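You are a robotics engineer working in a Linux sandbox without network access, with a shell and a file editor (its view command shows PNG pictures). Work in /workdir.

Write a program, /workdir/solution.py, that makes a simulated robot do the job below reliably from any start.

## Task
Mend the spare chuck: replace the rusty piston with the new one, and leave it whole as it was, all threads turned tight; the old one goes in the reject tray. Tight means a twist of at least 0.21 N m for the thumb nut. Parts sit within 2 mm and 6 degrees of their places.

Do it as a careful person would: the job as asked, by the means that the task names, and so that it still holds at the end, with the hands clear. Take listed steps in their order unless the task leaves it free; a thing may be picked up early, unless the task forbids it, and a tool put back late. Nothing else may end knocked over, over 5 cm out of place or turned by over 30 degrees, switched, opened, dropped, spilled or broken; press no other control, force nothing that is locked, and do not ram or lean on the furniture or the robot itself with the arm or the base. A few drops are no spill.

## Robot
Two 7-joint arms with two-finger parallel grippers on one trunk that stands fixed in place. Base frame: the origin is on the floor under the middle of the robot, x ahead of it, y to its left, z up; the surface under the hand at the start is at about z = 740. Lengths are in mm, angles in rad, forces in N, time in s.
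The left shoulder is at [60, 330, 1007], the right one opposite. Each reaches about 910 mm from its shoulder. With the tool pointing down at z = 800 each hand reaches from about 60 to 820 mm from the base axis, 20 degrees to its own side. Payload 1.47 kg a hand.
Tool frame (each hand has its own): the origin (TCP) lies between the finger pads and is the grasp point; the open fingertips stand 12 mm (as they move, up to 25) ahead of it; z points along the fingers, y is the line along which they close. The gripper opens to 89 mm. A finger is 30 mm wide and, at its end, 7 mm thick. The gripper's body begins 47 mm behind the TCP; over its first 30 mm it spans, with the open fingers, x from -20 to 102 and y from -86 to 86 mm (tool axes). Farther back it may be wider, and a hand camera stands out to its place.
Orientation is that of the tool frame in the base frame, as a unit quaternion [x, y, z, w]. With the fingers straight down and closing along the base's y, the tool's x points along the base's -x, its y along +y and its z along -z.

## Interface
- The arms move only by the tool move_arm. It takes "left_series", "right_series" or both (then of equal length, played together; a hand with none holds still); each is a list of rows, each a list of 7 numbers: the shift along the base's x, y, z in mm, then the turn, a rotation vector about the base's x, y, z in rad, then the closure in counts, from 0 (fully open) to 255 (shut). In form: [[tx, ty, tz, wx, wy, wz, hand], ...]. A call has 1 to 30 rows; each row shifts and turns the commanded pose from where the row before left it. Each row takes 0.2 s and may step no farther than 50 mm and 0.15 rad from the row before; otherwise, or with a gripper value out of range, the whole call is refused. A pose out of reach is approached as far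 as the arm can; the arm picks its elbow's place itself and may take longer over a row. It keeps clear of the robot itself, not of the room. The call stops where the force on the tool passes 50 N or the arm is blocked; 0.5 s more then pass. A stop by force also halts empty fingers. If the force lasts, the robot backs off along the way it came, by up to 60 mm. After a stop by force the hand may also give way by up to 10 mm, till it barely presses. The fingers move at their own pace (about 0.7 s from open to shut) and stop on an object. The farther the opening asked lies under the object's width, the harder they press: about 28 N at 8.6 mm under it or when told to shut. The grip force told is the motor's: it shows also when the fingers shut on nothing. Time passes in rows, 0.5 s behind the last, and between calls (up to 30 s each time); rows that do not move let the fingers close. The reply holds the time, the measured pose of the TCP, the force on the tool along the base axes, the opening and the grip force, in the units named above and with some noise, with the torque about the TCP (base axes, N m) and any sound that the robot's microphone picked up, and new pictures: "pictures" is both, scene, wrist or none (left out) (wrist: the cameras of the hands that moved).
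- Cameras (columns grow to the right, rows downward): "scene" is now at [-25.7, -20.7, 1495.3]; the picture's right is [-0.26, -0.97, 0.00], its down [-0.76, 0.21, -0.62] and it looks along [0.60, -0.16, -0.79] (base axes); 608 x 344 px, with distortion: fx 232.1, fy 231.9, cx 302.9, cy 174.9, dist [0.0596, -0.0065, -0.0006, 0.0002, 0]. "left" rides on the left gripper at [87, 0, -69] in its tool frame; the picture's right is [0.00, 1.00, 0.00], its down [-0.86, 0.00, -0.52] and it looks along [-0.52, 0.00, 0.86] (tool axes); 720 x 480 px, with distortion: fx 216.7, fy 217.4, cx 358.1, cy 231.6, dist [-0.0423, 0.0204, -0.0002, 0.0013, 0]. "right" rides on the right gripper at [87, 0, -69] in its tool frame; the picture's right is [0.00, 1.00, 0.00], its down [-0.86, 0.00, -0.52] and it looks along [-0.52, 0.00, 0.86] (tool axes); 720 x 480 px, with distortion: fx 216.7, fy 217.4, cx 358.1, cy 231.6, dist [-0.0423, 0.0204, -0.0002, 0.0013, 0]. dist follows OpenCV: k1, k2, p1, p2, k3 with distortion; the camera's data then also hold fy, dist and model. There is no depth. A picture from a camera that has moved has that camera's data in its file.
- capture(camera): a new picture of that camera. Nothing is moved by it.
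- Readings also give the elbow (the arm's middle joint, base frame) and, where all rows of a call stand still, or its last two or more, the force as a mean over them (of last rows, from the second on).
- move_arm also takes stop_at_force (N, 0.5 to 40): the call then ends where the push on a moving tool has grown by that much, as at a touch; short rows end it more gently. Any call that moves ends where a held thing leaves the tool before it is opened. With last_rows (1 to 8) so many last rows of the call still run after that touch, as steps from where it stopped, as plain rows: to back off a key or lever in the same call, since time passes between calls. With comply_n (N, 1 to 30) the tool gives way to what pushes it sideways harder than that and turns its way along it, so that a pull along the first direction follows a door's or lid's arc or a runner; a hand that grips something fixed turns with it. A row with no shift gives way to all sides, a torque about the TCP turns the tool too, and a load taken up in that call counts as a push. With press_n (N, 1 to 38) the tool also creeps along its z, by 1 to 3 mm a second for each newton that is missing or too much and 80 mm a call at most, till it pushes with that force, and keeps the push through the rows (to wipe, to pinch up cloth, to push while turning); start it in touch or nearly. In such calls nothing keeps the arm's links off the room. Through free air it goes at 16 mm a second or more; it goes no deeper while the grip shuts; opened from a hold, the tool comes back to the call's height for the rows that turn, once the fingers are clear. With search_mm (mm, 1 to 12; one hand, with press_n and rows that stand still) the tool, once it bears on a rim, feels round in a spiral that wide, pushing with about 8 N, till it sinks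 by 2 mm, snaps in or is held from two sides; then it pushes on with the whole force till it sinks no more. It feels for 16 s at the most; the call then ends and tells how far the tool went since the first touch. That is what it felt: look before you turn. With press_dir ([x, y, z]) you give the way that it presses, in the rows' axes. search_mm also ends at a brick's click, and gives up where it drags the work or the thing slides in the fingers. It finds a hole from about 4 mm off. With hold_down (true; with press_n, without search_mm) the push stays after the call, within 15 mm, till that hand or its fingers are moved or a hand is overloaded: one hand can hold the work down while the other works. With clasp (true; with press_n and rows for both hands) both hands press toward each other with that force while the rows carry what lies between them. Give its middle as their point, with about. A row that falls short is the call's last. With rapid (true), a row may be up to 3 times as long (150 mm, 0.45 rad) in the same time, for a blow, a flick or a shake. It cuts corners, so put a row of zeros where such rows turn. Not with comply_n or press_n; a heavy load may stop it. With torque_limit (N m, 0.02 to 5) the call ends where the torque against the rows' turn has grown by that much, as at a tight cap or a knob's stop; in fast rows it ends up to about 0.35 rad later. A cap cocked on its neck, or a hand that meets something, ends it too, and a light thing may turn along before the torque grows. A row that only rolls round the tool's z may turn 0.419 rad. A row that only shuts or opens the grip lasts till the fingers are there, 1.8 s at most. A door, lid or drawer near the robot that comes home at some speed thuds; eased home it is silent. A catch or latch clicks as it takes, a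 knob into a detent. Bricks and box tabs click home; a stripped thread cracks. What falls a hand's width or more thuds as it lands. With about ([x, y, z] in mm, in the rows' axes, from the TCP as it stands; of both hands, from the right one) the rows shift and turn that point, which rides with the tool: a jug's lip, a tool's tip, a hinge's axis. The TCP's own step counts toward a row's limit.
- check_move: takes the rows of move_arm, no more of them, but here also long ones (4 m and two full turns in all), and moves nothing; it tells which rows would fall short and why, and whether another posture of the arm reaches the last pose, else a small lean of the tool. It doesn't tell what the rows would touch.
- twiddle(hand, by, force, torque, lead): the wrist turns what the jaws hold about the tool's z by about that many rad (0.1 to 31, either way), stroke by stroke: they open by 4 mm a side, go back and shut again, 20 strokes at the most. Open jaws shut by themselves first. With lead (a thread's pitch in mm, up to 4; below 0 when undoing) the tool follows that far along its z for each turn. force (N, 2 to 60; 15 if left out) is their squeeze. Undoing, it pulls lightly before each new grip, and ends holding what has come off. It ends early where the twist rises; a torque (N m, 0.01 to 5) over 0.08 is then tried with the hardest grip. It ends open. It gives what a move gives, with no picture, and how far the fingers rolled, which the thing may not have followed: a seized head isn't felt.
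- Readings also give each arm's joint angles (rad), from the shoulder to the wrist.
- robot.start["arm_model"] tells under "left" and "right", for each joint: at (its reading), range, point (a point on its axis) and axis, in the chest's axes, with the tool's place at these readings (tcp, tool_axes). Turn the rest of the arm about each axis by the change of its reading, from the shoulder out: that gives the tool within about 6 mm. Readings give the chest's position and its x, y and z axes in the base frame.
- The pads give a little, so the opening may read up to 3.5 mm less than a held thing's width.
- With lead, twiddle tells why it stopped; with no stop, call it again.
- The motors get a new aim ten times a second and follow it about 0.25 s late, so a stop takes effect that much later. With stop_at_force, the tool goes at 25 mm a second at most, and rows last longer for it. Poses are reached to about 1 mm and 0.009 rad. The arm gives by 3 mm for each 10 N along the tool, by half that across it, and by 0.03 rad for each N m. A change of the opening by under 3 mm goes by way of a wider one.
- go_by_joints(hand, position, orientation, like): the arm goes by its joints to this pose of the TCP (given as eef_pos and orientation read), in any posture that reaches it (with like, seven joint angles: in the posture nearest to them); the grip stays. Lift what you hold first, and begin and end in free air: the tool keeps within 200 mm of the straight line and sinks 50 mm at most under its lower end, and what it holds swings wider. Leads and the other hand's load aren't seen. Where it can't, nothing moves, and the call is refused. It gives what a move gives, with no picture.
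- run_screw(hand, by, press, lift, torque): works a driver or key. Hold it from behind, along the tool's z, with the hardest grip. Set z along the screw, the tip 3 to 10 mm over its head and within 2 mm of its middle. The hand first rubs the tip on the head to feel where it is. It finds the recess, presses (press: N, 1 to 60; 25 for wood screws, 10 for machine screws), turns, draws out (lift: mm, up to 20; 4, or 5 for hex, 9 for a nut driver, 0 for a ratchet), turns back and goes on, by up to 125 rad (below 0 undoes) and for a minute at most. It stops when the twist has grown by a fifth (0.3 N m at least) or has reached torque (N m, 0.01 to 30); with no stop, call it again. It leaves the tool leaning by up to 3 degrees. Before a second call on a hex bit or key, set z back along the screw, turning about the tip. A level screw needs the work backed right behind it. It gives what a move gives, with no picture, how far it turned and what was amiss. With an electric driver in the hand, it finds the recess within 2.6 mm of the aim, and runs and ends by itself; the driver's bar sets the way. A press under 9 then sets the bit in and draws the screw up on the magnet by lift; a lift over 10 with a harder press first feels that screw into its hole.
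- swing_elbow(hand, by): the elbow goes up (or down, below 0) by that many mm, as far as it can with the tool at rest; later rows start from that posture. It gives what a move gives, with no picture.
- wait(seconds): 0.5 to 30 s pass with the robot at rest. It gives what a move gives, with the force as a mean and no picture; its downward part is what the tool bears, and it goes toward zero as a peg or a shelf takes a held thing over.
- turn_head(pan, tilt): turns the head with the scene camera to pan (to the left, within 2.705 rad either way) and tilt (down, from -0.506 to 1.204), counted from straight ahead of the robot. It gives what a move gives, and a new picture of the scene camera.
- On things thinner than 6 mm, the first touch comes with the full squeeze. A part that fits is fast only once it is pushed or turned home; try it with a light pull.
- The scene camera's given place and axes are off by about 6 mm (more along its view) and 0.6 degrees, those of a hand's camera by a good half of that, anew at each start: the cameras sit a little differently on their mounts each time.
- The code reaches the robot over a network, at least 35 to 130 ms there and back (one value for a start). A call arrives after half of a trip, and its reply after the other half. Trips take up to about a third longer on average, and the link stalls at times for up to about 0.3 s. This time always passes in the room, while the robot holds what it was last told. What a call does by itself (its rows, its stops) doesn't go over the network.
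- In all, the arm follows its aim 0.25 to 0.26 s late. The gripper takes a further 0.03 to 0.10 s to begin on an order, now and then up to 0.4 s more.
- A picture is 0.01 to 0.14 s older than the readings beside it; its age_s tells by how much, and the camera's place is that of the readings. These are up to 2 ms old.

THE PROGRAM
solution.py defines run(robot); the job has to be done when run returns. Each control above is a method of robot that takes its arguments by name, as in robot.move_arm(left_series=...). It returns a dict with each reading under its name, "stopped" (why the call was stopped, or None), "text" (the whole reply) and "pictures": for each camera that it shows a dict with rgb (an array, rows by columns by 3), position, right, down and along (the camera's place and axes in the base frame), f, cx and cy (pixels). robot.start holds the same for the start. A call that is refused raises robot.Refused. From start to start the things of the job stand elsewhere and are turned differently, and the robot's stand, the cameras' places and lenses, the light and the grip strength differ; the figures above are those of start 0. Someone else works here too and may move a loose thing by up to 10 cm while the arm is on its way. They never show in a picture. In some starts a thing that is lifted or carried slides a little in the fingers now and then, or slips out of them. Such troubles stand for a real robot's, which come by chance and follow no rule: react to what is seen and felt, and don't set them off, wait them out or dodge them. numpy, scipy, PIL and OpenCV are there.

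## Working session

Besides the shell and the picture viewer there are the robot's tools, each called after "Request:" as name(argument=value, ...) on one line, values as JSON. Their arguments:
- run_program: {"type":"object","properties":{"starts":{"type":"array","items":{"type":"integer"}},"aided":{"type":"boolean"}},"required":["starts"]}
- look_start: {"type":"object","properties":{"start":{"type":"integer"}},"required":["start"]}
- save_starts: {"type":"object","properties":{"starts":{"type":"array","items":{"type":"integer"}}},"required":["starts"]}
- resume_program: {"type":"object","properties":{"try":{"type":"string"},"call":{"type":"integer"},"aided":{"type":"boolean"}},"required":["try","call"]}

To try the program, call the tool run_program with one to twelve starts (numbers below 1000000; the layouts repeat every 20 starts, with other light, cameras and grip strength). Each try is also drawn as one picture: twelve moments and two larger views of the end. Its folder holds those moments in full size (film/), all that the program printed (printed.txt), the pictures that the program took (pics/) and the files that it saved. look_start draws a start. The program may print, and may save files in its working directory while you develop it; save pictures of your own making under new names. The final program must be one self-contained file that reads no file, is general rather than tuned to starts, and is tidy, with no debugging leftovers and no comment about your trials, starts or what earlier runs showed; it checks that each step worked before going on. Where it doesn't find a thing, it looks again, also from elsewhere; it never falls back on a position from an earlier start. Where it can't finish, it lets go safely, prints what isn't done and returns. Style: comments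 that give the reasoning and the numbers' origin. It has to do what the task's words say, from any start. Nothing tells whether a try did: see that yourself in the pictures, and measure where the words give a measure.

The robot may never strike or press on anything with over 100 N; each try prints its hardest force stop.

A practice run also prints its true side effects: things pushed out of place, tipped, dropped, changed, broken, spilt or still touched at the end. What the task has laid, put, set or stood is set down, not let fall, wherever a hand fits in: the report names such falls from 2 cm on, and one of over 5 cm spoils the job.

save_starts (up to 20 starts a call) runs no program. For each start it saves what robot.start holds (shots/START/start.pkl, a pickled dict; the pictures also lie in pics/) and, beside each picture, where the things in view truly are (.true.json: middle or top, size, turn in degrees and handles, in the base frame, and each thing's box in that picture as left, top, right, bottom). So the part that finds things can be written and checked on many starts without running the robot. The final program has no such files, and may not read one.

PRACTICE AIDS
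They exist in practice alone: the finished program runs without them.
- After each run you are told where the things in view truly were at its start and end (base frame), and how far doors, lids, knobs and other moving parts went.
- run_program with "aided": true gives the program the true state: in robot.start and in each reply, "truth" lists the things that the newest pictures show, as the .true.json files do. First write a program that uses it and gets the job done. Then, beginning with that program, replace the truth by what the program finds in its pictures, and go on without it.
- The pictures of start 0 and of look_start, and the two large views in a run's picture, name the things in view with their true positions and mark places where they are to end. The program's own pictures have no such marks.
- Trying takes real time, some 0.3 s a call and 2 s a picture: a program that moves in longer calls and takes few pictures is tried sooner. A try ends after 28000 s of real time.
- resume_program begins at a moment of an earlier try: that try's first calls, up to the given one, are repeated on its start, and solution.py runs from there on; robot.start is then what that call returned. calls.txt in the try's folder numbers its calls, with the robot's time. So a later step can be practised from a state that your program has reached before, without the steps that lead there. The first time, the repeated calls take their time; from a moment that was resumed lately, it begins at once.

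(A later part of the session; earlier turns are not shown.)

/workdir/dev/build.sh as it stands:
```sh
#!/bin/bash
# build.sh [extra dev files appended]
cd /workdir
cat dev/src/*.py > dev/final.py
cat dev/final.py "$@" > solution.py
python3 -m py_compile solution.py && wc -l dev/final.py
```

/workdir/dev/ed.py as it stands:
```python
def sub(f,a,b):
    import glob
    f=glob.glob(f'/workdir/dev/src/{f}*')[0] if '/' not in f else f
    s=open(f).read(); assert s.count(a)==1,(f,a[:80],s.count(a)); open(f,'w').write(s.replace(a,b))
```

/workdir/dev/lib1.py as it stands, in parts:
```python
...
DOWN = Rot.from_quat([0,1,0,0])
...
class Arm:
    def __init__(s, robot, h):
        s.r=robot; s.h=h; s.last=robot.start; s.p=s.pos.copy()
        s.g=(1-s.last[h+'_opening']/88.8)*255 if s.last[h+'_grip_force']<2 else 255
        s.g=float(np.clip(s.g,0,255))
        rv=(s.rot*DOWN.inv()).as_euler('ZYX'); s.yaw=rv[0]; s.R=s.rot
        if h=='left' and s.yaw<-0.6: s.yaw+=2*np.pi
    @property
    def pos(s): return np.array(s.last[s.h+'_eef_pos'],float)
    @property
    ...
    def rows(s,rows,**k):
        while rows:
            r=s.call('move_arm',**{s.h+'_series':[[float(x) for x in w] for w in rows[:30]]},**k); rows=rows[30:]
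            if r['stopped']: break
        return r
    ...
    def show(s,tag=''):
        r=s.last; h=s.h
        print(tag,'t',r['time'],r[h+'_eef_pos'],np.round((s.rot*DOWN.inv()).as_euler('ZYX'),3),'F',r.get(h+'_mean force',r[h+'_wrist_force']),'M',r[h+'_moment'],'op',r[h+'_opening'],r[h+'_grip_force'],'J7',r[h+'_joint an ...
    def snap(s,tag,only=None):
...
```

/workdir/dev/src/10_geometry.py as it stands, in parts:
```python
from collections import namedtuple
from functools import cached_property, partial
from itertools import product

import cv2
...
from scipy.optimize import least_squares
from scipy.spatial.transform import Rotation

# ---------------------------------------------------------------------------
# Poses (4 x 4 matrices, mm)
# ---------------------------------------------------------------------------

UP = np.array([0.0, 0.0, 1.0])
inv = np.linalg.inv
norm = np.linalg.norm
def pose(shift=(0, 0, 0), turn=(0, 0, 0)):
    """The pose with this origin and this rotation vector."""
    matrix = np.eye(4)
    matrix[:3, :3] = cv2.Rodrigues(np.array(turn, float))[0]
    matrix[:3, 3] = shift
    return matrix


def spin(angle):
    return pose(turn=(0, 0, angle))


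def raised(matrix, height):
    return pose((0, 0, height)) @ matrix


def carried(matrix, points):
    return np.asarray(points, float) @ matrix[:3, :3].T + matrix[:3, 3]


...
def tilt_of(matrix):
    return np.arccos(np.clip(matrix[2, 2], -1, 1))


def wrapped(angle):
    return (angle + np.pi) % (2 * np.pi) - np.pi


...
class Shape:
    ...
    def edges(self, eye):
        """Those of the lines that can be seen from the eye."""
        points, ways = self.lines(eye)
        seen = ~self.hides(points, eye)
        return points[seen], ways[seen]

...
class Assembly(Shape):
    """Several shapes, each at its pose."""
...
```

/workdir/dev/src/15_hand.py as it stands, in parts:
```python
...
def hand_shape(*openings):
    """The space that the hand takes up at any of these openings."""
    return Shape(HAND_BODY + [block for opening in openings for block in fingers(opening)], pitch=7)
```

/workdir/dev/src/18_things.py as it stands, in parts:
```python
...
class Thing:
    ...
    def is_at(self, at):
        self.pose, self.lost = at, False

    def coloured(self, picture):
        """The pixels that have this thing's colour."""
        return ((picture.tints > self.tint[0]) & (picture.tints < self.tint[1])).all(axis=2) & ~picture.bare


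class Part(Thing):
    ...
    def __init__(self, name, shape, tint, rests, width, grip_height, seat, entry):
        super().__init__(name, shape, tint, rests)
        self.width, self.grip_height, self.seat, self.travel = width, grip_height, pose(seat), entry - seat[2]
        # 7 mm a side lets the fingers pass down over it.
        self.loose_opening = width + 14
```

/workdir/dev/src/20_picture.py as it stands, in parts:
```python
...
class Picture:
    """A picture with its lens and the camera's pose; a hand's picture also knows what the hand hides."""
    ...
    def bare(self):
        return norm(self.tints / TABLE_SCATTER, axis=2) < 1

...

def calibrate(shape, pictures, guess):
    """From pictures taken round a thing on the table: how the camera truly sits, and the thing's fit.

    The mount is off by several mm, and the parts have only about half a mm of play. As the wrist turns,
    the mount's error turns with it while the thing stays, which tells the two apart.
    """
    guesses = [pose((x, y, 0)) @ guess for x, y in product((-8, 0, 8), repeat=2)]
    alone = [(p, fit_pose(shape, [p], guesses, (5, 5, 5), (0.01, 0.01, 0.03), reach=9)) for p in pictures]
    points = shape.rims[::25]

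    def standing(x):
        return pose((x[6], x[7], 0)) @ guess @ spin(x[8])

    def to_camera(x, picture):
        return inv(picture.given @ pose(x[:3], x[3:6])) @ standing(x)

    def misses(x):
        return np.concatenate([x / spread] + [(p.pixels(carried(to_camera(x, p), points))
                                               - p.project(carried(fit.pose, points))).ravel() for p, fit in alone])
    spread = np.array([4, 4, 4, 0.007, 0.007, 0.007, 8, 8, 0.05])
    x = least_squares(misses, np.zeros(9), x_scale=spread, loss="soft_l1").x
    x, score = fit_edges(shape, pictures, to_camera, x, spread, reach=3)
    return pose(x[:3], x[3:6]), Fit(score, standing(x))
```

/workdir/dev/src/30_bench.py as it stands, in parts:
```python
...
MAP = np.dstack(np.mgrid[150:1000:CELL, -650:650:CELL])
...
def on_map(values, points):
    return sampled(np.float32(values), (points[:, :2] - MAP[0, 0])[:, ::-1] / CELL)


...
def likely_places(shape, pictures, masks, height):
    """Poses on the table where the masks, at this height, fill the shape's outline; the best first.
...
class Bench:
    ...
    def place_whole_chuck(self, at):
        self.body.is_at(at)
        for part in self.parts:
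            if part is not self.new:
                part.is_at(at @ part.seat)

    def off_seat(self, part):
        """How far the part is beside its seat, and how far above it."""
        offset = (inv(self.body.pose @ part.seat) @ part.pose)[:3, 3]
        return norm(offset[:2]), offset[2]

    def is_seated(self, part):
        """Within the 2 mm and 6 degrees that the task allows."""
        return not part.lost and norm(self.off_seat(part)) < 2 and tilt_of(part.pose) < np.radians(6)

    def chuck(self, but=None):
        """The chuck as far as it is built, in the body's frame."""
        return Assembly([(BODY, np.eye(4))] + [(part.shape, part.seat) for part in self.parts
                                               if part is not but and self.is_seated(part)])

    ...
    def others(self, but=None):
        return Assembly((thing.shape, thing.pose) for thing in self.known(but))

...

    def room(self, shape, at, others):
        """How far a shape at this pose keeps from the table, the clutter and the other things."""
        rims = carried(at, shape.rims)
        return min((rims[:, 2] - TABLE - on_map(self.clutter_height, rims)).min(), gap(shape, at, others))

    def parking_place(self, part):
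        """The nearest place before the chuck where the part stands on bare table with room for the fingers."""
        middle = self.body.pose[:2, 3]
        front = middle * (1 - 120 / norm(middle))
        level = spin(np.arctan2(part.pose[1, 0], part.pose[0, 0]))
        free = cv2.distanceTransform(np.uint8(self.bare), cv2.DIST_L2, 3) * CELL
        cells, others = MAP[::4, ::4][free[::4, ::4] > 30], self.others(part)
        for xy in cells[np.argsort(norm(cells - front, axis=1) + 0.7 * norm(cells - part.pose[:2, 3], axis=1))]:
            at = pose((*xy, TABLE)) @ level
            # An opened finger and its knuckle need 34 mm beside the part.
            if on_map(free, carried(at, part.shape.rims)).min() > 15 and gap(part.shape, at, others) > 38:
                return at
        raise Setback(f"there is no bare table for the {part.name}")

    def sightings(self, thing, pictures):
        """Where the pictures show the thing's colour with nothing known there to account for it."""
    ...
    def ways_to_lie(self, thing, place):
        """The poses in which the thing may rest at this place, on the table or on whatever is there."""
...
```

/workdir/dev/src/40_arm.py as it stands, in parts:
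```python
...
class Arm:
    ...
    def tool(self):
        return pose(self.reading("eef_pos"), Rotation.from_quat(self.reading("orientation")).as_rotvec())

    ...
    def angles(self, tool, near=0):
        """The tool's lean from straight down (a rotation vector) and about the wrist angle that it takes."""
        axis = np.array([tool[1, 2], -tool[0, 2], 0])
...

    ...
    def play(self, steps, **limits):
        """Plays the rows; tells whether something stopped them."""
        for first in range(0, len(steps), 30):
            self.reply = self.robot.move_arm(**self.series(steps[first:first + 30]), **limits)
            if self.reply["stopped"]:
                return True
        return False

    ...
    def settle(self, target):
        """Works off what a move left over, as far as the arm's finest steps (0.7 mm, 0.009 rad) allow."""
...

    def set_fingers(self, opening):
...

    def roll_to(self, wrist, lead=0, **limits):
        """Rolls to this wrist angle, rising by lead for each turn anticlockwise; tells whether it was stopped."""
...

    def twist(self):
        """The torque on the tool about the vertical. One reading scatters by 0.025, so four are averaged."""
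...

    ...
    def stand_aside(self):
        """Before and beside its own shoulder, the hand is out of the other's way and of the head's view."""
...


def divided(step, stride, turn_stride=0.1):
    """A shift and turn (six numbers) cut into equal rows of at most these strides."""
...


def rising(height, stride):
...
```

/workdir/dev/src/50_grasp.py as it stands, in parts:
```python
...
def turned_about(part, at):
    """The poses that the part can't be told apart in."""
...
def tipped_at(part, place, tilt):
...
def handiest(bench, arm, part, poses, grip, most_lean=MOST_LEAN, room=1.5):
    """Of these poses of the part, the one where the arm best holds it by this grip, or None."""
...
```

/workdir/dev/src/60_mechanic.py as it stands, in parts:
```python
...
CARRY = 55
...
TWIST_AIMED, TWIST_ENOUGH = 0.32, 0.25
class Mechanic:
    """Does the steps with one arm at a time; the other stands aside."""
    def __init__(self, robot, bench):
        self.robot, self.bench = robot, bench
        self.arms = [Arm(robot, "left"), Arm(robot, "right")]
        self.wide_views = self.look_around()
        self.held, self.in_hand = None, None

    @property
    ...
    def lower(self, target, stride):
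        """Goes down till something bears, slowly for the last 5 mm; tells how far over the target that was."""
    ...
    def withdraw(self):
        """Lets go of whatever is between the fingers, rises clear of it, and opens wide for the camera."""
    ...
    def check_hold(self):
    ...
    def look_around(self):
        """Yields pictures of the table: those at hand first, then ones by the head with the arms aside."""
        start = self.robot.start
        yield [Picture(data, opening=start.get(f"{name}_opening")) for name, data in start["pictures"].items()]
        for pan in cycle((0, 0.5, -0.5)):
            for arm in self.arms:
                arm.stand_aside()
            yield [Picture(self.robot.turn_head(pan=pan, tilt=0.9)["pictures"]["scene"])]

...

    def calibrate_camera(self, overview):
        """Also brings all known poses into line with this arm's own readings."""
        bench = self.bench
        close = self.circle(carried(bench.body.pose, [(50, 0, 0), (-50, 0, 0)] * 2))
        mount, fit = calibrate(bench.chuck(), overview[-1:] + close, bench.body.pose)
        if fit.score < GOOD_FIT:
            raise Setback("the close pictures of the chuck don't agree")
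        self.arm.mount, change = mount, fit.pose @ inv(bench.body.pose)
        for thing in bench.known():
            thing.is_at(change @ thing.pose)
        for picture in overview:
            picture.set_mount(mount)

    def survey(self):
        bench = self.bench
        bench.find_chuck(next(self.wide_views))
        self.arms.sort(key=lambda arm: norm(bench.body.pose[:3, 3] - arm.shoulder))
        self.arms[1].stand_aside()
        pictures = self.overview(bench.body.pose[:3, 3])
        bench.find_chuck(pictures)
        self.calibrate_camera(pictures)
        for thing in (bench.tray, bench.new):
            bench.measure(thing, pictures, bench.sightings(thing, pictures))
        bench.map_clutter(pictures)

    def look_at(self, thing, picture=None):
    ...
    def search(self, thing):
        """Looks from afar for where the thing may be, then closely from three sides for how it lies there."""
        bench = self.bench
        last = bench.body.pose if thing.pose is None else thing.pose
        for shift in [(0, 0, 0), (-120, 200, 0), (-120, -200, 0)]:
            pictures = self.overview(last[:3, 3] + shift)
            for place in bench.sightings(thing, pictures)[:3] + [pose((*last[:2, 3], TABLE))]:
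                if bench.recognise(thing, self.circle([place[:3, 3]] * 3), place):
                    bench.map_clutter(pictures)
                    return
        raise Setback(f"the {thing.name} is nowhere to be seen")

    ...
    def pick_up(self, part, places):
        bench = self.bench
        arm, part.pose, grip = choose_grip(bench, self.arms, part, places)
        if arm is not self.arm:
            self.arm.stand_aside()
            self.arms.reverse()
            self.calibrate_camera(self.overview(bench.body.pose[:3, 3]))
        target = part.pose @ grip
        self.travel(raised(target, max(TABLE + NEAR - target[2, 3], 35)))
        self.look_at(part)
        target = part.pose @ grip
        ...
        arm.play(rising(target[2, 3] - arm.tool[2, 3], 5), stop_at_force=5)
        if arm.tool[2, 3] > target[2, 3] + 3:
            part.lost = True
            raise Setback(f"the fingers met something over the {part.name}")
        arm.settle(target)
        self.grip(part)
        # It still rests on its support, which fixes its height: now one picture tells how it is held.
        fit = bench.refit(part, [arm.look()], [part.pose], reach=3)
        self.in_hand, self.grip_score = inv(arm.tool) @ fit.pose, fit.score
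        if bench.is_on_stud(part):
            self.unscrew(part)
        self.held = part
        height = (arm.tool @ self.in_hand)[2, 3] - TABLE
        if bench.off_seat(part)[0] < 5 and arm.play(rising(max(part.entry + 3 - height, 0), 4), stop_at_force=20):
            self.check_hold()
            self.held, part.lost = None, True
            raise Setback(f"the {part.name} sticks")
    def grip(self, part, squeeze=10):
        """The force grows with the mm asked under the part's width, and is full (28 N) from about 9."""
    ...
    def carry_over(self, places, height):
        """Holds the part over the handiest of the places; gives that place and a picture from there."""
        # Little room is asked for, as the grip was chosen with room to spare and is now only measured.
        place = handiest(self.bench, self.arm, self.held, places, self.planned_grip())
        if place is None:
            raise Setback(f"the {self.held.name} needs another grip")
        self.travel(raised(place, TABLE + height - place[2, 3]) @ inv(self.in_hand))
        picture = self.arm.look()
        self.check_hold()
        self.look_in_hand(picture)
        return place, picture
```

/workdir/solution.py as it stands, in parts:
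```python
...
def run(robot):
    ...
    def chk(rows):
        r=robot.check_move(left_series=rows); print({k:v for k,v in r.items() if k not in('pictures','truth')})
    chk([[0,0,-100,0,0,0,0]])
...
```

```bash
cd /workdir && python3 - <<'EOF'
exec(open('dev/ed.py').read())
sub('60',"""        # Little room is asked for, as the grip was chosen with room to spare and is now only measured.
        place = handiest(self.bench, self.arm, self.held, places, self.planned_grip())""","""        place = handiest(self.bench, self.arm, self.held, places, self.chosen_grip)""")
sub('60',"self.in_hand, self.grip_score = inv(arm.tool) @ fit.pose, fit.score","self.chosen_grip, self.in_hand, self.grip_score = grip, inv(arm.tool) @ fit.pose, fit.score")
sub('60',"""        self.held, self.in_hand = None, None
""","""        # The part being carried, the grip chosen for it, its pose in the tool frame, and how well it showed there.
        self.held, self.chosen_grip, self.in_hand, self.grip_score = None, None, None, 0
""")
sub('10',"from functools import cached_property, partial\nfrom itertools import product\n","from functools import cached_property, partial\nfrom itertools import cycle, product\n")
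sub('10',"""from scipy.spatial.transform import Rotation

""",'''from scipy.spatial.transform import Rotation


class Setback(Exception):
    """Something went otherwise than meant; another attempt may put it right."""


''')
sub('10',"def wrapped(","""def yaw_of(matrix):
    return np.arctan2(matrix[1, 0], matrix[0, 0])


def wrapped(""")
sub('18',"self.width, self.grip_height, self.seat, self.travel = width, grip_height, pose(seat), entry - seat[2]","self.width, self.grip_height, self.seat, self.entry = width, grip_height, pose(seat), entry")
sub('18',"""        self.loose_opening = width + 14
""","""        self.loose_opening = width + 14
        self.hand = hand_shape(width, self.loose_opening + 4)
""")
sub('30','''    def room(self, shape, at, others):
        """How far a shape at this pose keeps from the table, the clutter and the other things."""
        rims = carried(at, shape.rims)
        return min((rims[:, 2] - TABLE - on_map(self.clutter_height, rims)).min(), gap(shape, at, others))
''','''    def has_room(self, shape, at, others, room):
        """Whether a shape at this pose keeps that far from the table, the clutter and the other things."""
        rims = carried(at, shape.rims)
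        return (rims[:, 2] - TABLE - on_map(self.clutter_height, rims)).min() > room and gap(shape, at, others) > room
''')
sub('30',"level = spin(np.arctan2(part.pose[1, 0], part.pose[0, 0]))","level = spin(yaw_of(part.pose))")
sub('30','''    def chuck(self, but=None):''','''    def is_on_stud(self, part):
        beside, above = self.off_seat(part)
        return part in self.nuts and beside < 3 and above < 10 and tilt_of(part.pose) < 0.1

    def chuck(self, but=None):''')
s=open('dev/src/30_bench.py').read().rstrip('\n')+'''

    def find_chuck(self, pictures):
        """By the red of its cover, 50 mm over the table; good to about 10 mm before the camera is calibrated."""
        for place in likely_places(COVER, pictures, [self.cover.coloured(picture) for picture in pictures], 50):
            self.place_whole_chuck(place)
            if any(fit_pose(self.chuck(), [p], nearby(place), (5, 5, 5), (0, 0, 0.03)).score > GOOD_FIT for p in pictures):
                return
        raise Setback("the chuck is not in sight")

    def refit(self, thing, pictures, guesses, reach=7):
        """What stands level can only have slid or turned."""
        level = tilt_of(guesses[0]) < 0.01
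        return fit_pose(thing.shape, pictures, guesses, (3, 3, 0 if level else 3),
                        (0, 0, 0 if thing.shape.is_round else 0.03), reach, self.others(thing))

    def measure(self, thing, pictures, guesses):
        """Tells whether the thing is near one of the guessed poses, and notes just where."""
        thing.lost = True
        if guesses:
            fit = self.refit(thing, pictures, guesses)
            if fit.score > GOOD_FIT:
                thing.is_at(fit.pose)
        return not thing.lost

    def recognise(self, thing, pictures, place):
        """Like measure, for a thing that may lie any way up near this place."""
        places = [at for at in self.sightings(thing, pictures) if norm((at - place)[:2, 3]) < 40][:1] or [place]
        fit = fit_pose(thing.shape, pictures, self.ways_to_lie(thing, places[0]), (4, 4, 4),
                       (0.1, 0.1, 0 if thing.shape.is_round else 0.05), 9, self.others(thing))
        if tilt_of(fit.pose) < 0.06:
            # Standing level on the table, it has a height that is known better than the pictures tell it.
            x, y, z = fit.pose[:3, 3]
            fit = self.refit(thing, pictures, [pose((x, y, TABLE if z < TABLE + 2.5 else z)) @ spin(yaw_of(fit.pose))])
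        if fit.score > GOOD_FIT:
            thing.is_at(fit.pose)
        return not thing.lost


'''
open('dev/src/30_bench.py','w').write(s)
sub('20',"""    guesses = [pose((x, y, 0)) @ guess for x, y in product((-8, 0, 8), repeat=2)]
    alone = [(p, fit_pose(shape, [p], guesses,""","""    alone = [(p, fit_pose(shape, [p], nearby(guess),""")
sub('20',"def calibrate(",'''def nearby(guess):
    """Guesses round a rough one, so that one of them starts on the right ones of several parallel edges."""
    return [pose((x, y, 0)) @ guess for x, y in product((-8, 0, 8), repeat=2)]


def calibrate(''')
EOF
cat >> dev/src/60_mechanic.py <<'EOF'
    def set_down(self, place):
        over = self.lower(place @ inv(self.in_hand), 5)
        if over > 7:
            self.bench.bare[norm(MAP - place[:2, 3], axis=2) < 40] = False
            raise Setback(f"something is in the way under the {self.held.name}")
        self.let_go(place)

    def let_go(self, place):
        part = self.held
        part.is_at(place)
        self.withdraw()
        if tilt_of(place) > 0.01:
            part.lost = True
            raise Setback(f"the {part.name} could not be set down quite upright")
        self.look_at(part)

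    def park(self):
        part = self.held
        parking = self.bench.parking_place(part)
        for tilt in SET_DOWN_TILTS:
            places = tipped_at(part, parking, tilt)
            if handiest(self.bench, self.arm, part, places, self.chosen_grip) is not None:
                break
        self.set_down(self.carry_over(places, CARRY)[0])

    def line_up(self, places):
        """Holds the part just over its seat; gives the seat and the tool's pose with the part on it."""
        bench, part = self.bench, self.held
        seat, picture = self.carry_over(places, part.entry + 9)
        # The arm's readings are off by up to 1 mm, depending on its posture. Part and chuck are measured
        # in the same picture, so that this drops out.
        fit = fit_pose(bench.chuck(part), [picture], [bench.body.pose], (1, 1, 0), (0, 0, 0.005), 3,
                       Assembly([(part.shape, self.arm.tool @ self.in_hand)]))
        if fit.score > GOOD_FIT:
            seat = fit.pose @ inv(bench.body.pose) @ seat
        if tilt_of(self.chosen_grip @ self.in_hand) > 0.1:
            raise Setback(f"the {part.name} has tipped in the fingers")
        target = seat @ inv(self.in_hand)
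        self.arm.settle(raised(target, TABLE + part.entry + 3 - seat[2, 3]))
        return seat, target

    def feel_in(self):
        """For a part that bears on the rim of its hole: lets the arm feel round for the way in."""
        self.arm.play([STILL] * 5, press_n=8, search_mm=3, press_dir=[0, 0, -1])
        self.check_hold()

    # The nuts

    def regrip(self, nut, wrist, squeeze=10):
        self.arm.set_fingers(nut.width + 10)
        self.arm.roll_to(wrist)
        self.grip(nut, squeeze)

    def comes_off(self):
        """Pulls lightly. Over 5 mm a nut that is still on its thread would hold back with 15 N."""
        height = self.arm.tool[2, 3]
        held_back = self.arm.play(rising(5, 1), stop_at_force=5)
        if held_back:
            self.arm.play(rising(height - self.arm.tool[2, 3], 1))
        return not held_back

    def unscrew(self, nut):
        """Nearly a whole turn a stroke, the hand rising with the thread; ends holding the nut."""
        thread = nut.entry - (nut.pose[2, 3] - TABLE)
        while not (thread < THREAD_PITCH and self.comes_off()):
            if thread < -2 * THREAD_PITCH:
                nut.lost = True
                raise Setback("a thumb nut does not come off")
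            if self.arm.wrist > -2:
                self.regrip(nut, -WRIST_END)
            thread -= (WRIST_END - self.arm.wrist) / (2 * np.pi) * THREAD_PITCH
            self.arm.roll_to(WRIST_END, THREAD_PITCH)

    def screw_on(self, nut, seat, target):
        arm = self.arm
        if norm(self.in_hand[:2, 3]) > 1.5 or tilt_of(self.in_hand @ DOWN) > 0.03:
            raise Setback("the thumb nut is held off the wrist's axis")
        self.lower(raised(target, nut.entry - nut.seat[2, 3]), 1.2)
        turns = (arm.wrist + WRIST_END) / (2 * np.pi)
        arm.roll_to(-WRIST_END, THREAD_PITCH, torque_limit=0.2)
        if self.comes_off():
            self.check_hold()
            raise Setback("the thumb nut did not take the thread")
        self.held, nut.pose, nut.lost = None, seat, True
        needed = (nut.entry - nut.seat[2, 3]) / THREAD_PITCH
        while turns < needed + 3:
            # A fast stroke stops 0.35 rad late; a light grip slips then and spares the thread.
            self.regrip(nut, WRIST_END, squeeze=6)
            stiff = arm.roll_to(-WRIST_END, THREAD_PITCH * (turns < needed), torque_limit=0.12)
            turns += (WRIST_END - arm.wrist) / (2 * np.pi)
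            if (stiff or turns > needed) and self.tighten(nut):
                if turns < needed - 1:
                    raise Setback("the thumb nut binds before it is down")
                return
        raise Setback("the thumb nut does not get tight")

    def tighten(self, nut):
        """Turns on in small steps with the full grip, reading the twist after each; tells whether it is enough."""
        arm = self.arm
        arm.set_fingers(nut.width + 10)
        arm.roll_to(0.5)
        unloaded = arm.twist()
        self.grip(nut)
        twists = [0]
        while twists[-1] < TWIST_AIMED and len(twists) < 12:
            arm.play(divided(np.array([0, 0, 0, 0, 0, -0.08]), 1, 0.03))
            twists.append(arm.twist() - unloaded)
        return twists[-1] > TWIST_ENOUGH

    # The steps

    def take_off(self, part):
        self.pick_up(part, turned_about(part, self.bench.parking_place(part)))
        self.park()

    def reject(self, part):
        tray = self.bench.tray
        # Anywhere on the tray's floor that leaves 12 mm to its walls; the middle comes first.
        places = [at for x, y in product((0, -35, 35), (0, -15, 15))
                  for at in turned_about(part, tray.pose @ pose((x, y, TRAY_FLOOR)))]
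        self.pick_up(part, places)
        place, picture = self.carry_over(places, CARRY)
        self.look_at(tray, picture)
        self.set_down(place)

    def put_on(self, part):
        bench = self.bench
        places = turned_about(part, bench.body.pose @ part.seat)
        self.pick_up(part, places)
        if part in bench.nuts:
            # The wrist starts wound up, so that the first stroke gets the nut well onto its thread.
            seat, target = self.line_up([at for at in places if self.arm.angles(at @ self.chosen_grip)[1] > 2.3])
            self.screw_on(part, seat, target)
        else:
            seat, target = self.line_up(places)
            if self.lower(target, 2) > 3:
                self.feel_in()
                if self.lower(target, 2) > 3:
                    raise Setback(f"the {part.name} does not go home")
        self.let_go(seat)
        if not bench.is_seated(part):
            part.lost = True
            raise Setback(f"the {part.name} is not on its seat")

    def recover(self):
        """Frees the hand: what it still holds is set down on the table."""
        try:
            if self.held:
                self.park()
        finally:
            if not self.held:
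                self.withdraw()

    def find_lost_things(self):
        for thing in (self.bench.tray, *self.bench.parts):
            if thing.lost:
                self.search(thing)


EOF
cat > dev/src/70_run.py <<'EOF'
ATTEMPTS = 8


def run(robot):
    bench = Bench()
    mechanic = Mechanic(robot, bench)
    steps = [("find the chuck", mechanic.survey)]
    steps += [(f"take off the {part.name}", partial(mechanic.take_off, part))
              for part in (*bench.nuts, bench.cover, bench.spring)]
    steps += [("put the rusty piston in the reject tray", partial(mechanic.reject, bench.rusty))]
    steps += [(f"put on the {part.name}", partial(mechanic.put_on, part))
              for part in (bench.new, bench.spring, bench.cover, *bench.nuts)]
    for done, (_, step) in enumerate(steps):
        for attempt in range(ATTEMPTS):
            try:
                if attempt:
                    mechanic.recover()
                if done:
                    mechanic.find_lost_things()
                step()
                break
            except (Setback, robot.Refused) as setback:
                print(f"Setback: {setback}.")
        else:
            print("Not done: " + "; ".join(name for name, _ in steps[done:]) + ".")
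            return
    mechanic.arm.stand_aside()
    print("The chuck is mended and the rusty piston is in the reject tray.")
EOF
cat > dev/dbg.py <<'EOF'


# ===== development wrappers =====
import pickle, time, traceback, os
np.set_printoptions(precision=2, suppress=True, linewidth=200)
_LOG = open('log.txt', 'a', buffering=1)
_G = dict(n=0, pic=0, depth=0, t=0, m=None, truth=None)
def log(*a):
    print(f"[{_G['n']:4d} {_G['t']:6.1f}]" + '  ' * _G['depth'], *a, file=_LOG)
def _p(T):
    return f"({T[0,3]:.1f},{T[1,3]:.1f},{T[2,3]:.1f} tilt {np.degrees(tilt_of(T)):.1f} yaw {np.degrees(yaw_of(T)):.1f})"
def _s(v):
    if isinstance(v, np.ndarray): return _p(v) if v.shape == (4, 4) else str(v)
    if isinstance(v, Thing): return v.name
    if isinstance(v, Arm): return v.side
    if isinstance(v, Picture): return f"pic{v.n}"
    if isinstance(v, Fit): return f"fit {v.score:.2f} {_p(v.pose)}"
    if isinstance(v, (list, tuple)): return '[' + ','.join(_s(x) for x in v[:3]) + (f',..{len(v)}' if len(v) > 3 else '') + ']' if len(v) < 9 else f'[{_s(v[0])}..{len(v)}]'
    if isinstance(v, (float, np.floating)): return f"{v:.3f}"
    return str(v)[:40]
class _Robot:
    def __init__(s, r): s._r = r; s.start = r.start; s.Refused = r.Refused
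    def __getattr__(s, name):
        def call(**k):
            _G['n'] += 1
            r = getattr(s._r, name)(**k)
            _G['t'] = r.get('time', _G['t'])
            if r.get('pictures'): _G['truth'] = r.get('truth')
            if name == 'move_arm':
                h = 'left' if 'left_series' in k else 'right'; rows = np.array(k[h + '_series'])
                ex = {a: b for a, b in r.items() if not a.startswith(('left', 'right', 'chest', 'head', 'stopped')) and a not in ('text', 'pictures', 'truth', 'time', 'taken')}
                log('.', h[0], len(rows), rows[:, :6].sum(0), {a: b for a, b in k.items() if 'series' not in a} or '', '->', r[h + '_eef_pos'], 'F', r.get(h + '_mean force', r[h + '_wrist_force']), 'M', r[h + '_moment'], 'op', r[h + '_opening'], r[h + '_grip_force'], 'J7', r[h + '_joint angles'][6], (r['stopped'] or '')[:150], ex or '')
            else: log('.', name, r['text'][:150].replace('\n', ' '))
            return r
        return call
def _wrap(owner, name, enter=False):
    f = owner[name] if isinstance(owner, dict) else getattr(owner, name)
    def g(*a, **k):
        args = ' '.join(_s(x) for x in a if not isinstance(x, (Mechanic, Bench, Shape)))
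        if enter: log('>', name, args)
        _G['depth'] += 1; t = time.process_time()
        try: r = f(*a, **k)
        finally: _G['depth'] -= 1
        t = time.process_time() - t
        if r is not None or not enter: log('<', name, '' if enter else args, '=', _s(r), f'cpu {t:.1f}' if t > 1.5 else '')
        return r
    if isinstance(owner, dict): owner[name] = g
    else: setattr(owner, name, g)
for _n in ('survey search pick_up carry_over set_down let_go park line_up feel_in comes_off unscrew screw_on tighten take_off reject put_on recover lower travel').split():
    if hasattr(Mechanic, _n): _wrap(Mechanic, _n, True)
for _n in ('sightings', 'recognise', 'parking_place'): _wrap(Bench, _n)
_wrap(Arm, 'twist'); _wrap(Arm, 'settle', True)
for _n in ('calibrate', 'choose_grip'): _wrap(globals(), _n)
_pi = Picture.__init__
def _init(s, data, mount=np.eye(4), opening=None):
    _pi(s, data, mount, opening); _G['pic'] += 1; s.n = _G['pic']; s.truth = _G['truth']
    d = dict(data); d['rgb'] = cv2.imencode('.png', np.asarray(d['rgb']))[1]
    pickle.dump(dict(pic=d, opening=opening, truth=_G['truth'], call=_G['n']), open(f'p{s.n}.pkl', 'wb'))
Picture.__init__ = _init
_fp = fit_pose
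_FITS = []
def fit_pose(shape, pictures, guesses, shift, turn, reach=7, behind=None):
    guesses = list(guesses); r = _fp(shape, pictures, guesses, shift, turn, reach, behind)
    nm = lambda sh: [k for k, v in globals().items() if v is sh][0]
    members = [(nm(sh), at) for sh, at in shape.members] if isinstance(shape, Assembly) else [(nm(shape), np.eye(4))]
    _FITS.append(dict(members=members, pics=[(p.n, inv(p.given) @ p.camera) for p in pictures], pose=r.pose, score=r.score, guess=guesses[0]))
    pickle.dump(_FITS, open('fits.pkl', 'wb'))
    log(f'FIT{len(_FITS)-1}', members[0][0], len(members), _s(pictures), len(guesses), f'score {r.score:.2f}', _p(r.pose), 'moved', (inv(guesses[0]) @ r.pose)[:3, 3])
    return r
_li = Mechanic.look_in_hand
def _look(s, p):
    a = s.in_hand; _li(s, p); log('IN HAND', s.held.name, _p(DOWN @ a), '->', _p(DOWN @ s.in_hand))
Mechanic.look_in_hand = _look
_si = Setback.__init__
def _sb(s, *a): _si(s, *a); log('SETBACK', *a)
Setback.__init__ = _sb
_run = run
def run(robot):
    try: _run(_Robot(robot))
    except Exception:
        log(traceback.format_exc()); print(traceback.format_exc()[-700:])
EOF
chmod +x dev/build.sh; dev/build.sh dev/dbg.py; python3 -m pyflakes dev/final.py 2>&1 | head
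```

```text
1279 dev/final.py
python3.13: No module named pyflakes
```

```bash
cd /workdir && wc -l dev/src/*
```

```text
   11 dev/src/00_head.py
  175 dev/src/10_geometry.py
   32 dev/src/15_hand.py
   57 dev/src/18_things.py
  190 dev/src/20_picture.py
  203 dev/src/30_bench.py
  156 dev/src/40_arm.py
   60 dev/src/50_grasp.py
  367 dev/src/60_mechanic.py
   28 dev/src/70_run.py
 1279 total
```

Request:
run_program(starts=[0], aided=true)

```text
start 0: the program ran to its end; ended at 389 s after 208 calls; force stops 0; side effects: none; picture: runs/011_start0/film.png
truly, at the start (base frame, mm): new piston middle [527.0, -99.0, 764.0], turned -76.0 degrees; chuck cover middle [610.0, 0.0, 791.0], turned -90.0 degrees; thumb nut middle [610.0, 60.0, 799.0], turned -90.0 degrees; thumb nut middle [610.0, -60.0, 799.0], turned -90.0 degrees; rusty piston middle [610.0, 0.0, 784.0], turned -90.0 degrees; reject tray top [585.0, -250.0, 744.0], turned -90.0 degrees; reject tray middle [585.0, -250.0, 752.0], turned -90.0 degrees; leaflet middle [834.0, 51.0, 873.0], turned -77.0 degrees
truly, at the end (base frame, mm): new piston middle [609.0, 0.0, 784.0], turned -67.0 degrees; disc spring pack middle [521.0, 139.0, 751.0], turned -80.0 degrees; chuck cover middle [411.0, 10.0, 751.0], turned -91.0 degrees; thumb nut middle [510.0, 69.0, 749.0], turned 11.0 degrees; thumb nut middle [489.0, 1.0, 749.0], turned 4.0 degrees; rusty piston middle [569.0, -283.0, 767.0], turned -120.0 degrees; reject tray top [585.0, -250.0, 744.0], turned -90.0 degrees; spring clamp middle [960.0, -471.0, 752.0], turned 70.0 degrees; reject tray middle [585.0, -250.0, 752.0], turned -90.0 degrees
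Setback: the new piston is not on its seat.
  return _methods._mean(a, axis=axis, dtype=dtype,
  ret = ret.dtype.type(ret / rcount)
  ret = um.true_divide(
ky4pmjc7l0r6b6l7whnnw7hp6-python3-3.13.15/lib/python3.13/functools.py", line 1025, in __get__
    val = self.func(instance)
  File "solution.py", line 350, in tints
    smooth = np.linalg.solve(basis.T * weight @ basis + stiffness, basis.T * weight @ seen)
    r = gufunc(a, b, signature=signature)
    raise LinAlgError("Singular matrix")
numpy.linalg.LinAlgError: Singular matrix
```

```bash
cd /workdir; grep -v '\] *\. ' runs/011_start0/log.txt | grep -v 'travel\|settle' | cut -c1-170 | head -120
```

```text
[   0    0.0] > survey 
[   0    0.0]   FIT0 BODY 6 [pic1] 9 score 0.52 (601.8,7.2,743.8 tilt 0.0 yaw 90.1) moved [17.7  -4.79  3.76]
[   7   15.1]   FIT1 BODY 6 [pic4] 9 score 0.58 (609.0,-1.8,739.9 tilt 0.0 yaw 89.8) moved [  8.69 -11.96  -0.15]
[  15   32.4]     FIT2 BODY 6 [pic6] 9 score 0.63 (608.4,-1.9,740.3 tilt 0.6 yaw 89.7) moved [  8.57 -11.39   0.27]
[  15   32.4]     FIT3 BODY 6 [pic7] 9 score 0.60 (608.7,-1.3,738.8 tilt 0.2 yaw 89.9) moved [  9.16 -11.68  -1.16]
[  15   32.4]     FIT4 BODY 6 [pic8] 9 score 0.41 (608.5,4.0,741.5 tilt 0.8 yaw 89.8) moved [ 14.48 -11.48   1.54]
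[  15   32.4]     FIT5 BODY 6 [pic9] 9 score 0.60 (611.5,2.3,739.0 tilt 0.3 yaw 89.7) moved [ 12.83 -14.49  -1.  ]
[  15   32.4]     FIT6 BODY 6 [pic10] 9 score 0.61 (612.5,-0.6,738.6 tilt 0.4 yaw 89.7) moved [  9.93 -15.52  -1.4 ]
[  15   32.4]   < calibrate [pic6,pic7,pic8,..5] (605.0,-2.5,740.0 tilt 0.0 yaw 90.0) = [(2.1,1.1,-0.2 tilt 0.1 yaw -0.1),fit 0.59 (610.3,0.4,740.0 tilt 0.0 yaw 89.9)] cp
[  15   32.4]   < sightings reject tray [pic4,pic5,pic6] = [(590.0,-252.5,740.0 tilt 0.0 yaw 90.0),(615.0,647.5,740.0 tilt 0.0 yaw 30.0),(727.5,647.5,740.0 tilt 0.0 yaw 3
[  15   32.4]   FIT7 TRAY 1 [pic4,pic5,pic6] 3 score 0.60 (584.5,-249.3,740.0 tilt 0.0 yaw 90.2) moved [3.18 5.46 0.  ]
[  15   32.4]   < sightings new piston [pic4,pic5,pic6] = [(527.5,-95.0,740.0 tilt 0.0 yaw 0.0),(997.5,525.0,740.0 tilt 0.0 yaw 0.0),(962.5,-650.0,740.0 tilt 0.0 yaw 0.0)
[  15   32.4]   FIT8 PISTON 1 [pic4,pic5,pic6] 8 score 0.68 (527.5,-98.5,740.0 tilt 0.0 yaw 0.0) moved [ 0.03 -3.51  0.  ]
[  15   32.4] > take_off thumb nut
[  15   32.4]   < parking_place thumb nut = (490.0,0.0,740.0 tilt 0.0 yaw 89.9) 
[  15   32.4]   > pick_up thumb nut [(490.0,0.0,740.0 tilt 0.0 yaw 89.9)..36]
[  15   32.4]     < choose_grip [right,left] thumb nut [(490.0,0.0,740.0 tilt 0.0 yaw 89.9)..36] = [right,(610.2,-59.6,790.0 tilt 0.0 yaw 79.9),(-0.0,0.0,28.9 tilt 180.0 
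[  17   44.9]     FIT9 NUT 1 [pic11] 1 score 0.68 (609.6,-59.3,790.0 tilt 0.0 yaw 79.9) moved [0.24 0.6  0.  ]
[  25   53.2]     FIT10 NUT 1 [pic12] 1 score 0.58 (610.0,-59.2,790.0 tilt 0.0 yaw 79.9) moved [ 0.15 -0.39  0.  ]
[  25   53.2]     > unscrew thumb nut
[  49  104.4]       > comes_off 
[  51  106.7]       < comes_off  = False 
[  55  115.5]       > comes_off 
[  56  117.3]       < comes_off  = True 
[  57  118.1]   > park 
[  57  118.1]     < parking_place thumb nut = (490.0,0.0,740.0 tilt 0.0 yaw 79.9) 
[  57  118.1]     > carry_over [(490.0,0.0,740.0 tilt 0.0 yaw 79.9)..36] 55
[  59  121.9]       FIT11 NUT 1 [pic13] 1 score 0.65 (491.0,2.0,796.4 tilt 0.2 yaw -20.2) moved [0.   0.52 0.01]
[  59  121.9]       IN HAND thumb nut (0.5,0.2,-29.5 tilt 0.1 yaw 0.4) -> (0.5,0.7,-29.5 tilt 0.1 yaw 0.4)
[  59  121.9]     < carry_over  = [(490.0,0.0,740.0 tilt 0.0 yaw -20.1),pic13] 
[  59  121.9]     > set_down (490.0,0.0,740.0 tilt 0.0 yaw -20.1)
[  59  121.9]       > lower (489.2,-0.4,769.5 tilt 179.9 yaw 159.4) 5
[  60  126.1]       < lower  = 0.013 
[  60  126.1]       > let_go (490.0,0.0,740.0 tilt 0.0 yaw -20.1)
[  64  131.0]         FIT12 NUT 1 [pic14] 1 score 0.61 (489.3,1.8,740.0 tilt 0.0 yaw -20.1) moved [-1.23  1.45 -0.  ]
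[  64  131.0] > take_off thumb nut
[  64  131.0]   < parking_place thumb nut = (510.0,70.0,740.0 tilt 0.0 yaw 89.9) 
[  64  131.0]   > pick_up thumb nut [(510.0,70.0,740.0 tilt 0.0 yaw 89.9)..36]
[  64  131.0]     < choose_grip [right,left] thumb nut [(510.0,70.0,740.0 tilt 0.0 yaw 89.9)..36] = [right,(610.5,60.4,790.0 tilt 0.0 yaw -20.1),(-0.0,0.0,28.9 tilt 180.0
[  66  134.3]     FIT13 NUT 1 [pic15] 1 score 0.62 (610.9,60.8,790.0 tilt 0.0 yaw -20.1) moved [ 0.28  0.53 -0.  ]
[  71  140.4]     FIT14 NUT 1 [pic16] 1 score 0.73 (610.9,60.7,790.0 tilt 0.0 yaw -20.1) moved [-0.03 -0.05 -0.  ]
[  71  140.4]     > unscrew thumb nut
[  95  195.6]       > comes_off 
[  97  198.1]       < comes_off  = False 
[ 101  207.2]       > comes_off 
[ 102  209.0]       < comes_off  = True 
[ 103  209.8]   > park 
[ 103  209.8]     < parking_place thumb nut = (510.0,70.0,740.0 tilt 0.0 yaw -20.1) 
[ 103  209.8]     > carry_over [(510.0,70.0,740.0 tilt 0.0 yaw -20.1)..36] 55
[ 105  213.4]       FIT15 NUT 1 [pic17] 1 score 0.57 (510.6,70.5,794.8 tilt 0.1 yaw -9.9) moved [-0.   -0.12 -0.67]
[ 105  213.4]       FIT16 NUT 1 [pic17] 9 score 0.74 (512.2,70.3,791.9 tilt 1.9 yaw -9.9) moved [ 1.64 -0.03 -3.58]
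[ 105  213.4]       IN HAND thumb nut (-0.3,1.3,-28.6 tilt 0.3 yaw 0.0) -> (1.4,1.2,-32.2 tilt 1.5 yaw 0.0)
[ 105  213.4]     < carry_over  = [(510.0,70.0,740.0 tilt 0.0 yaw -10.1),pic17] 
[ 105  213.4]     > set_down (510.0,70.0,740.0 tilt 0.0 yaw -10.1)
[ 105  213.4]       > lower (507.6,69.3,772.1 tilt 178.5 yaw 169.9) 5
[ 106  217.6]       < lower  = -1.224 
[ 106  217.6]       > let_go (510.0,70.0,740.0 tilt 0.0 yaw -10.1)
[ 110  222.7]         FIT17 NUT 1 [pic18] 1 score 0.60 (510.5,69.7,740.0 tilt 0.0 yaw -10.1) moved [ 0.58 -0.22 -0.  ]
[ 110  222.7] > take_off cover
[ 110  222.7]   < parking_place cover = (410.0,30.0,740.0 tilt 0.0 yaw 89.9) 
[ 110  222.7]   > pick_up cover [(410.0,30.0,740.0 tilt 0.0 yaw 89.9),(410.0,30.0,740.0 tilt 0.0 yaw -90.1)]
[ 110  222.7]       < parking_place cover = (410.0,30.0,740.0 tilt 0.0 yaw 89.9) 
[ 110  222.7]     < choose_grip [right,left] cover [(410.0,30.0,740.0 tilt 0.0 yaw 89.9),(410.0,30.0,740.0 tilt 0.0 yaw -90.1)] = [right,(610.3,0.4,780.0 tilt 0.0 yaw 89.
[ 112  228.2]     FIT18 COVER 1 [pic19] 1 score 0.68 (610.4,0.3,780.0 tilt 0.0 yaw 89.4) moved [-0.04 -0.06 -0.  ]
[ 118  235.5]     FIT19 COVER 1 [pic20] 1 score 0.58 (610.2,0.6,780.0 tilt 0.0 yaw 89.8) moved [0.24 0.19 0.  ]
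[ 119  237.8]   > park 
[ 119  237.8]     < parking_place cover = (410.0,10.0,740.0 tilt 0.0 yaw 89.4) 
[ 119  237.8]     > carry_over [(410.0,10.0,740.0 tilt 0.0 yaw 89.4),(410.0,10.0,740.0 tilt 0.0 yaw -90.6)] 55
[ 121  242.7]       FIT20 COVER 1 [pic21] 1 score 0.57 (410.3,9.6,795.5 tilt 0.1 yaw 89.5) moved [ 0.   -0.2  -0.21]
[ 121  242.7]       IN HAND cover (-0.2,0.1,-24.0 tilt 0.3 yaw 0.4) -> (-0.2,-0.1,-24.2 tilt 0.3 yaw 0.4)
[ 121  242.7]     < carry_over  = [(410.0,10.0,740.0 tilt 0.0 yaw 89.4),pic21] 
[ 121  242.7]     > set_down (410.0,10.0,740.0 tilt 0.0 yaw 89.4)
[ 121  242.7]       > lower (410.0,10.2,764.2 tilt 179.7 yaw -91.0) 5
[ 122  247.1]       < lower  = -0.005 
[ 122  247.1]       > let_go (410.0,10.0,740.0 tilt 0.0 yaw 89.4)
[ 126  251.9]         FIT21 COVER 1 [pic22] 1 score 0.73 (411.1,10.4,740.0 tilt 0.0 yaw 89.2) moved [ 0.38 -1.12  0.  ]
[ 126  251.9] > take_off spring pack
[ 126  251.9]   < parking_place spring pack = (520.0,140.0,740.0 tilt 0.0 yaw 89.9) 
[ 126  251.9]   > pick_up spring pack [(520.0,140.0,740.0 tilt 0.0 yaw 89.9)..36]
[ 126  251.9]       < parking_place spring pack = (520.0,140.0,740.0 tilt 0.0 yaw 89.9) 
[ 126  251.9]     < choose_grip [right,left] spring pack [(520.0,140.0,740.0 tilt 0.0 yaw 89.9)..36] = [right,(610.3,0.4,772.0 tilt 0.0 yaw 89.9),(-0.0,0.0,35.7 tilt 180.
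[ 128  255.8]     FIT22 SPRING 1 [pic23] 1 score 0.71 (610.4,0.5,772.0 tilt 0.0 yaw 89.9) moved [ 0.14 -0.12  0.  ]
[ 134  263.1]     FIT23 SPRING 1 [pic24] 1 score 0.71 (610.8,0.5,772.0 tilt 0.0 yaw 89.9) moved [-0.06 -0.37  0.  ]
[ 135  265.7]   > park 
[ 135  265.7]     < parking_place spring pack = (520.0,140.0,740.0 tilt 0.0 yaw 89.9) 
[ 135  265.7]     > carry_over [(520.0,140.0,740.0 tilt 0.0 yaw 89.9)..36] 55
[ 137  270.3]       FIT24 SPRING 1 [pic25] 1 score 0.77 (520.8,140.4,794.4 tilt 0.1 yaw 99.5) moved [-0.   -0.21 -0.39]
[ 137  270.3]       IN HAND spring pack (-0.2,-0.2,-36.1 tilt 0.1 yaw -0.3) -> (-0.2,-0.4,-36.5 tilt 0.1 yaw -0.3)
[ 137  270.3]     < carry_over  = [(520.0,140.0,740.0 tilt 0.0 yaw 99.9),pic25] 
[ 137  270.3]     > set_down (520.0,140.0,740.0 tilt 0.0 yaw 99.9)
[ 137  270.3]       > lower (519.7,140.1,776.5 tilt 179.9 yaw -79.8) 5
[ 138  275.0]       < lower  = -0.187 
[ 138  275.0]       > let_go (520.0,140.0,740.0 tilt 0.0 yaw 99.9)
[ 142  280.4]         FIT25 SPRING 1 [pic26] 1 score 0.76 (520.8,140.0,740.0 tilt 0.0 yaw 99.9) moved [-0.16 -0.74  0.  ]
[ 142  280.4] > reject rusty piston
[ 142  280.4]   > pick_up rusty piston [(584.5,-249.3,744.0 tilt 0.0 yaw 90.2)..324]
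[ 142  280.4]       < parking_place rusty piston = (450.0,-130.0,740.0 tilt 0.0 yaw 89.9) 
[ 142  280.4]     < choose_grip [right,left] rusty piston [(584.5,-249.3,744.0 tilt 0.0 yaw 90.2)..324] = [right,(610.3,0.4,760.0 tilt 0.0 yaw 89.9),(-0.0,0.0,48.4 tilt 1
[ 144  283.9]     FIT26 PISTON 1 [pic27] 1 score 0.50 (610.8,-1.1,760.0 tilt 0.0 yaw 89.9) moved [-1.43 -0.5  -0.  ]
[ 151  291.8]     FIT27 PISTON 1 [pic28] 1 score 0.55 (610.6,-0.3,760.0 tilt 0.0 yaw 89.9) moved [ 0.72  0.18 -0.  ]
[ 152  293.6]   > carry_over [(584.5,-249.3,744.0 tilt 0.0 yaw 90.2)..324] 55
[ 154  299.2]     FIT28 PISTON 1 [pic29] 1 score 0.36 (568.4,-283.7,795.8 tilt 0.2 yaw 60.7) moved [-0.   -0.08 -0.12]
[ 154  299.2]     FIT29 PISTON 1 [pic29] 9 score 0.62 (570.5,-279.3,793.4 tilt 11.6 yaw 60.7) moved [ 4.88  0.32 -2.5 ]
[ 154  299.2]     IN HAND rusty piston (-0.1,-0.0,-49.1 tilt 0.2 yaw 0.3) -> (4.8,0.3,-51.6 tilt 11.6 yaw 0.3)
[ 154  299.2]   < carry_over  = [(569.7,-284.4,744.0 tilt 0.0 yaw 60.2),pic29] 
[ 154  299.2]   FIT30 TRAY 1 [pic29] 1 score 0.63 (584.6,-250.1,740.0 tilt 0.0 yaw 90.0) moved [-0.76 -0.03  0.  ]
[ 154  299.2]   > set_down (569.7,-284.4,744.0 tilt 0.0 yaw 60.2)
[ 154  299.2]     > lower (572.7,-279.6,795.5 tilt 168.4 yaw -120.1) 5
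[ 155  304.1]     < lower  = -2.224 
[ 155  304.1]     > let_go (569.7,-284.4,744.0 tilt 0.0 yaw 60.2)
[ 159  308.6]       FIT31 PISTON 1 [pic30] 1 score 0.58 (568.8,-283.0,744.0 tilt 0.0 yaw 60.2) moved [ 0.78  1.4  -0.  ]
[ 159  308.6] > put_on new piston
[ 159  308.6]   > pick_up new piston [(610.3,0.4,760.0 tilt 0.0 yaw 89.9)..36]
[ 159  308.6]       < parking_place new piston = (470.0,-130.0,740.0 tilt 0.0 yaw 0.0) 
[ 159  308.6]     < choose_grip [right,left] new piston [(610.3,0.4,760.0 tilt 0.0 yaw 89.9)..36] = [right,(527.5,-98.5,740.0 tilt 0.0 yaw 80.0),(-0.0,0.0,48.4 tilt 180.0
[ 161  312.0]     FIT32 PISTON 1 [pic31] 1 score 0.63 (527.8,-99.1,740.0 tilt 0.0 yaw 80.0) moved [-0.5  -0.38 -0.  ]
[ 172  324.2]     FIT33 PISTON 1 [pic32] 1 score 0.58 (527.1,-98.8,740.0 tilt 0.0 yaw 80.0) moved [0.16 0.72 0.  ]
[ 172  324.2]   > line_up [(610.3,0.4,760.0 tilt 0.0 yaw 89.9)..36]
[ 172  324.2]     > carry_over [(610.3,0.4,760.0 tilt 0.0 yaw 89.9)..36] 49
[ 174  328.5]       FIT34 PISTON 1 [pic33] 1 score 0.46 (611.9,0.7,788.7 tilt 0.0 yaw 89.7) moved [-0.   -0.65 -0.35]
```

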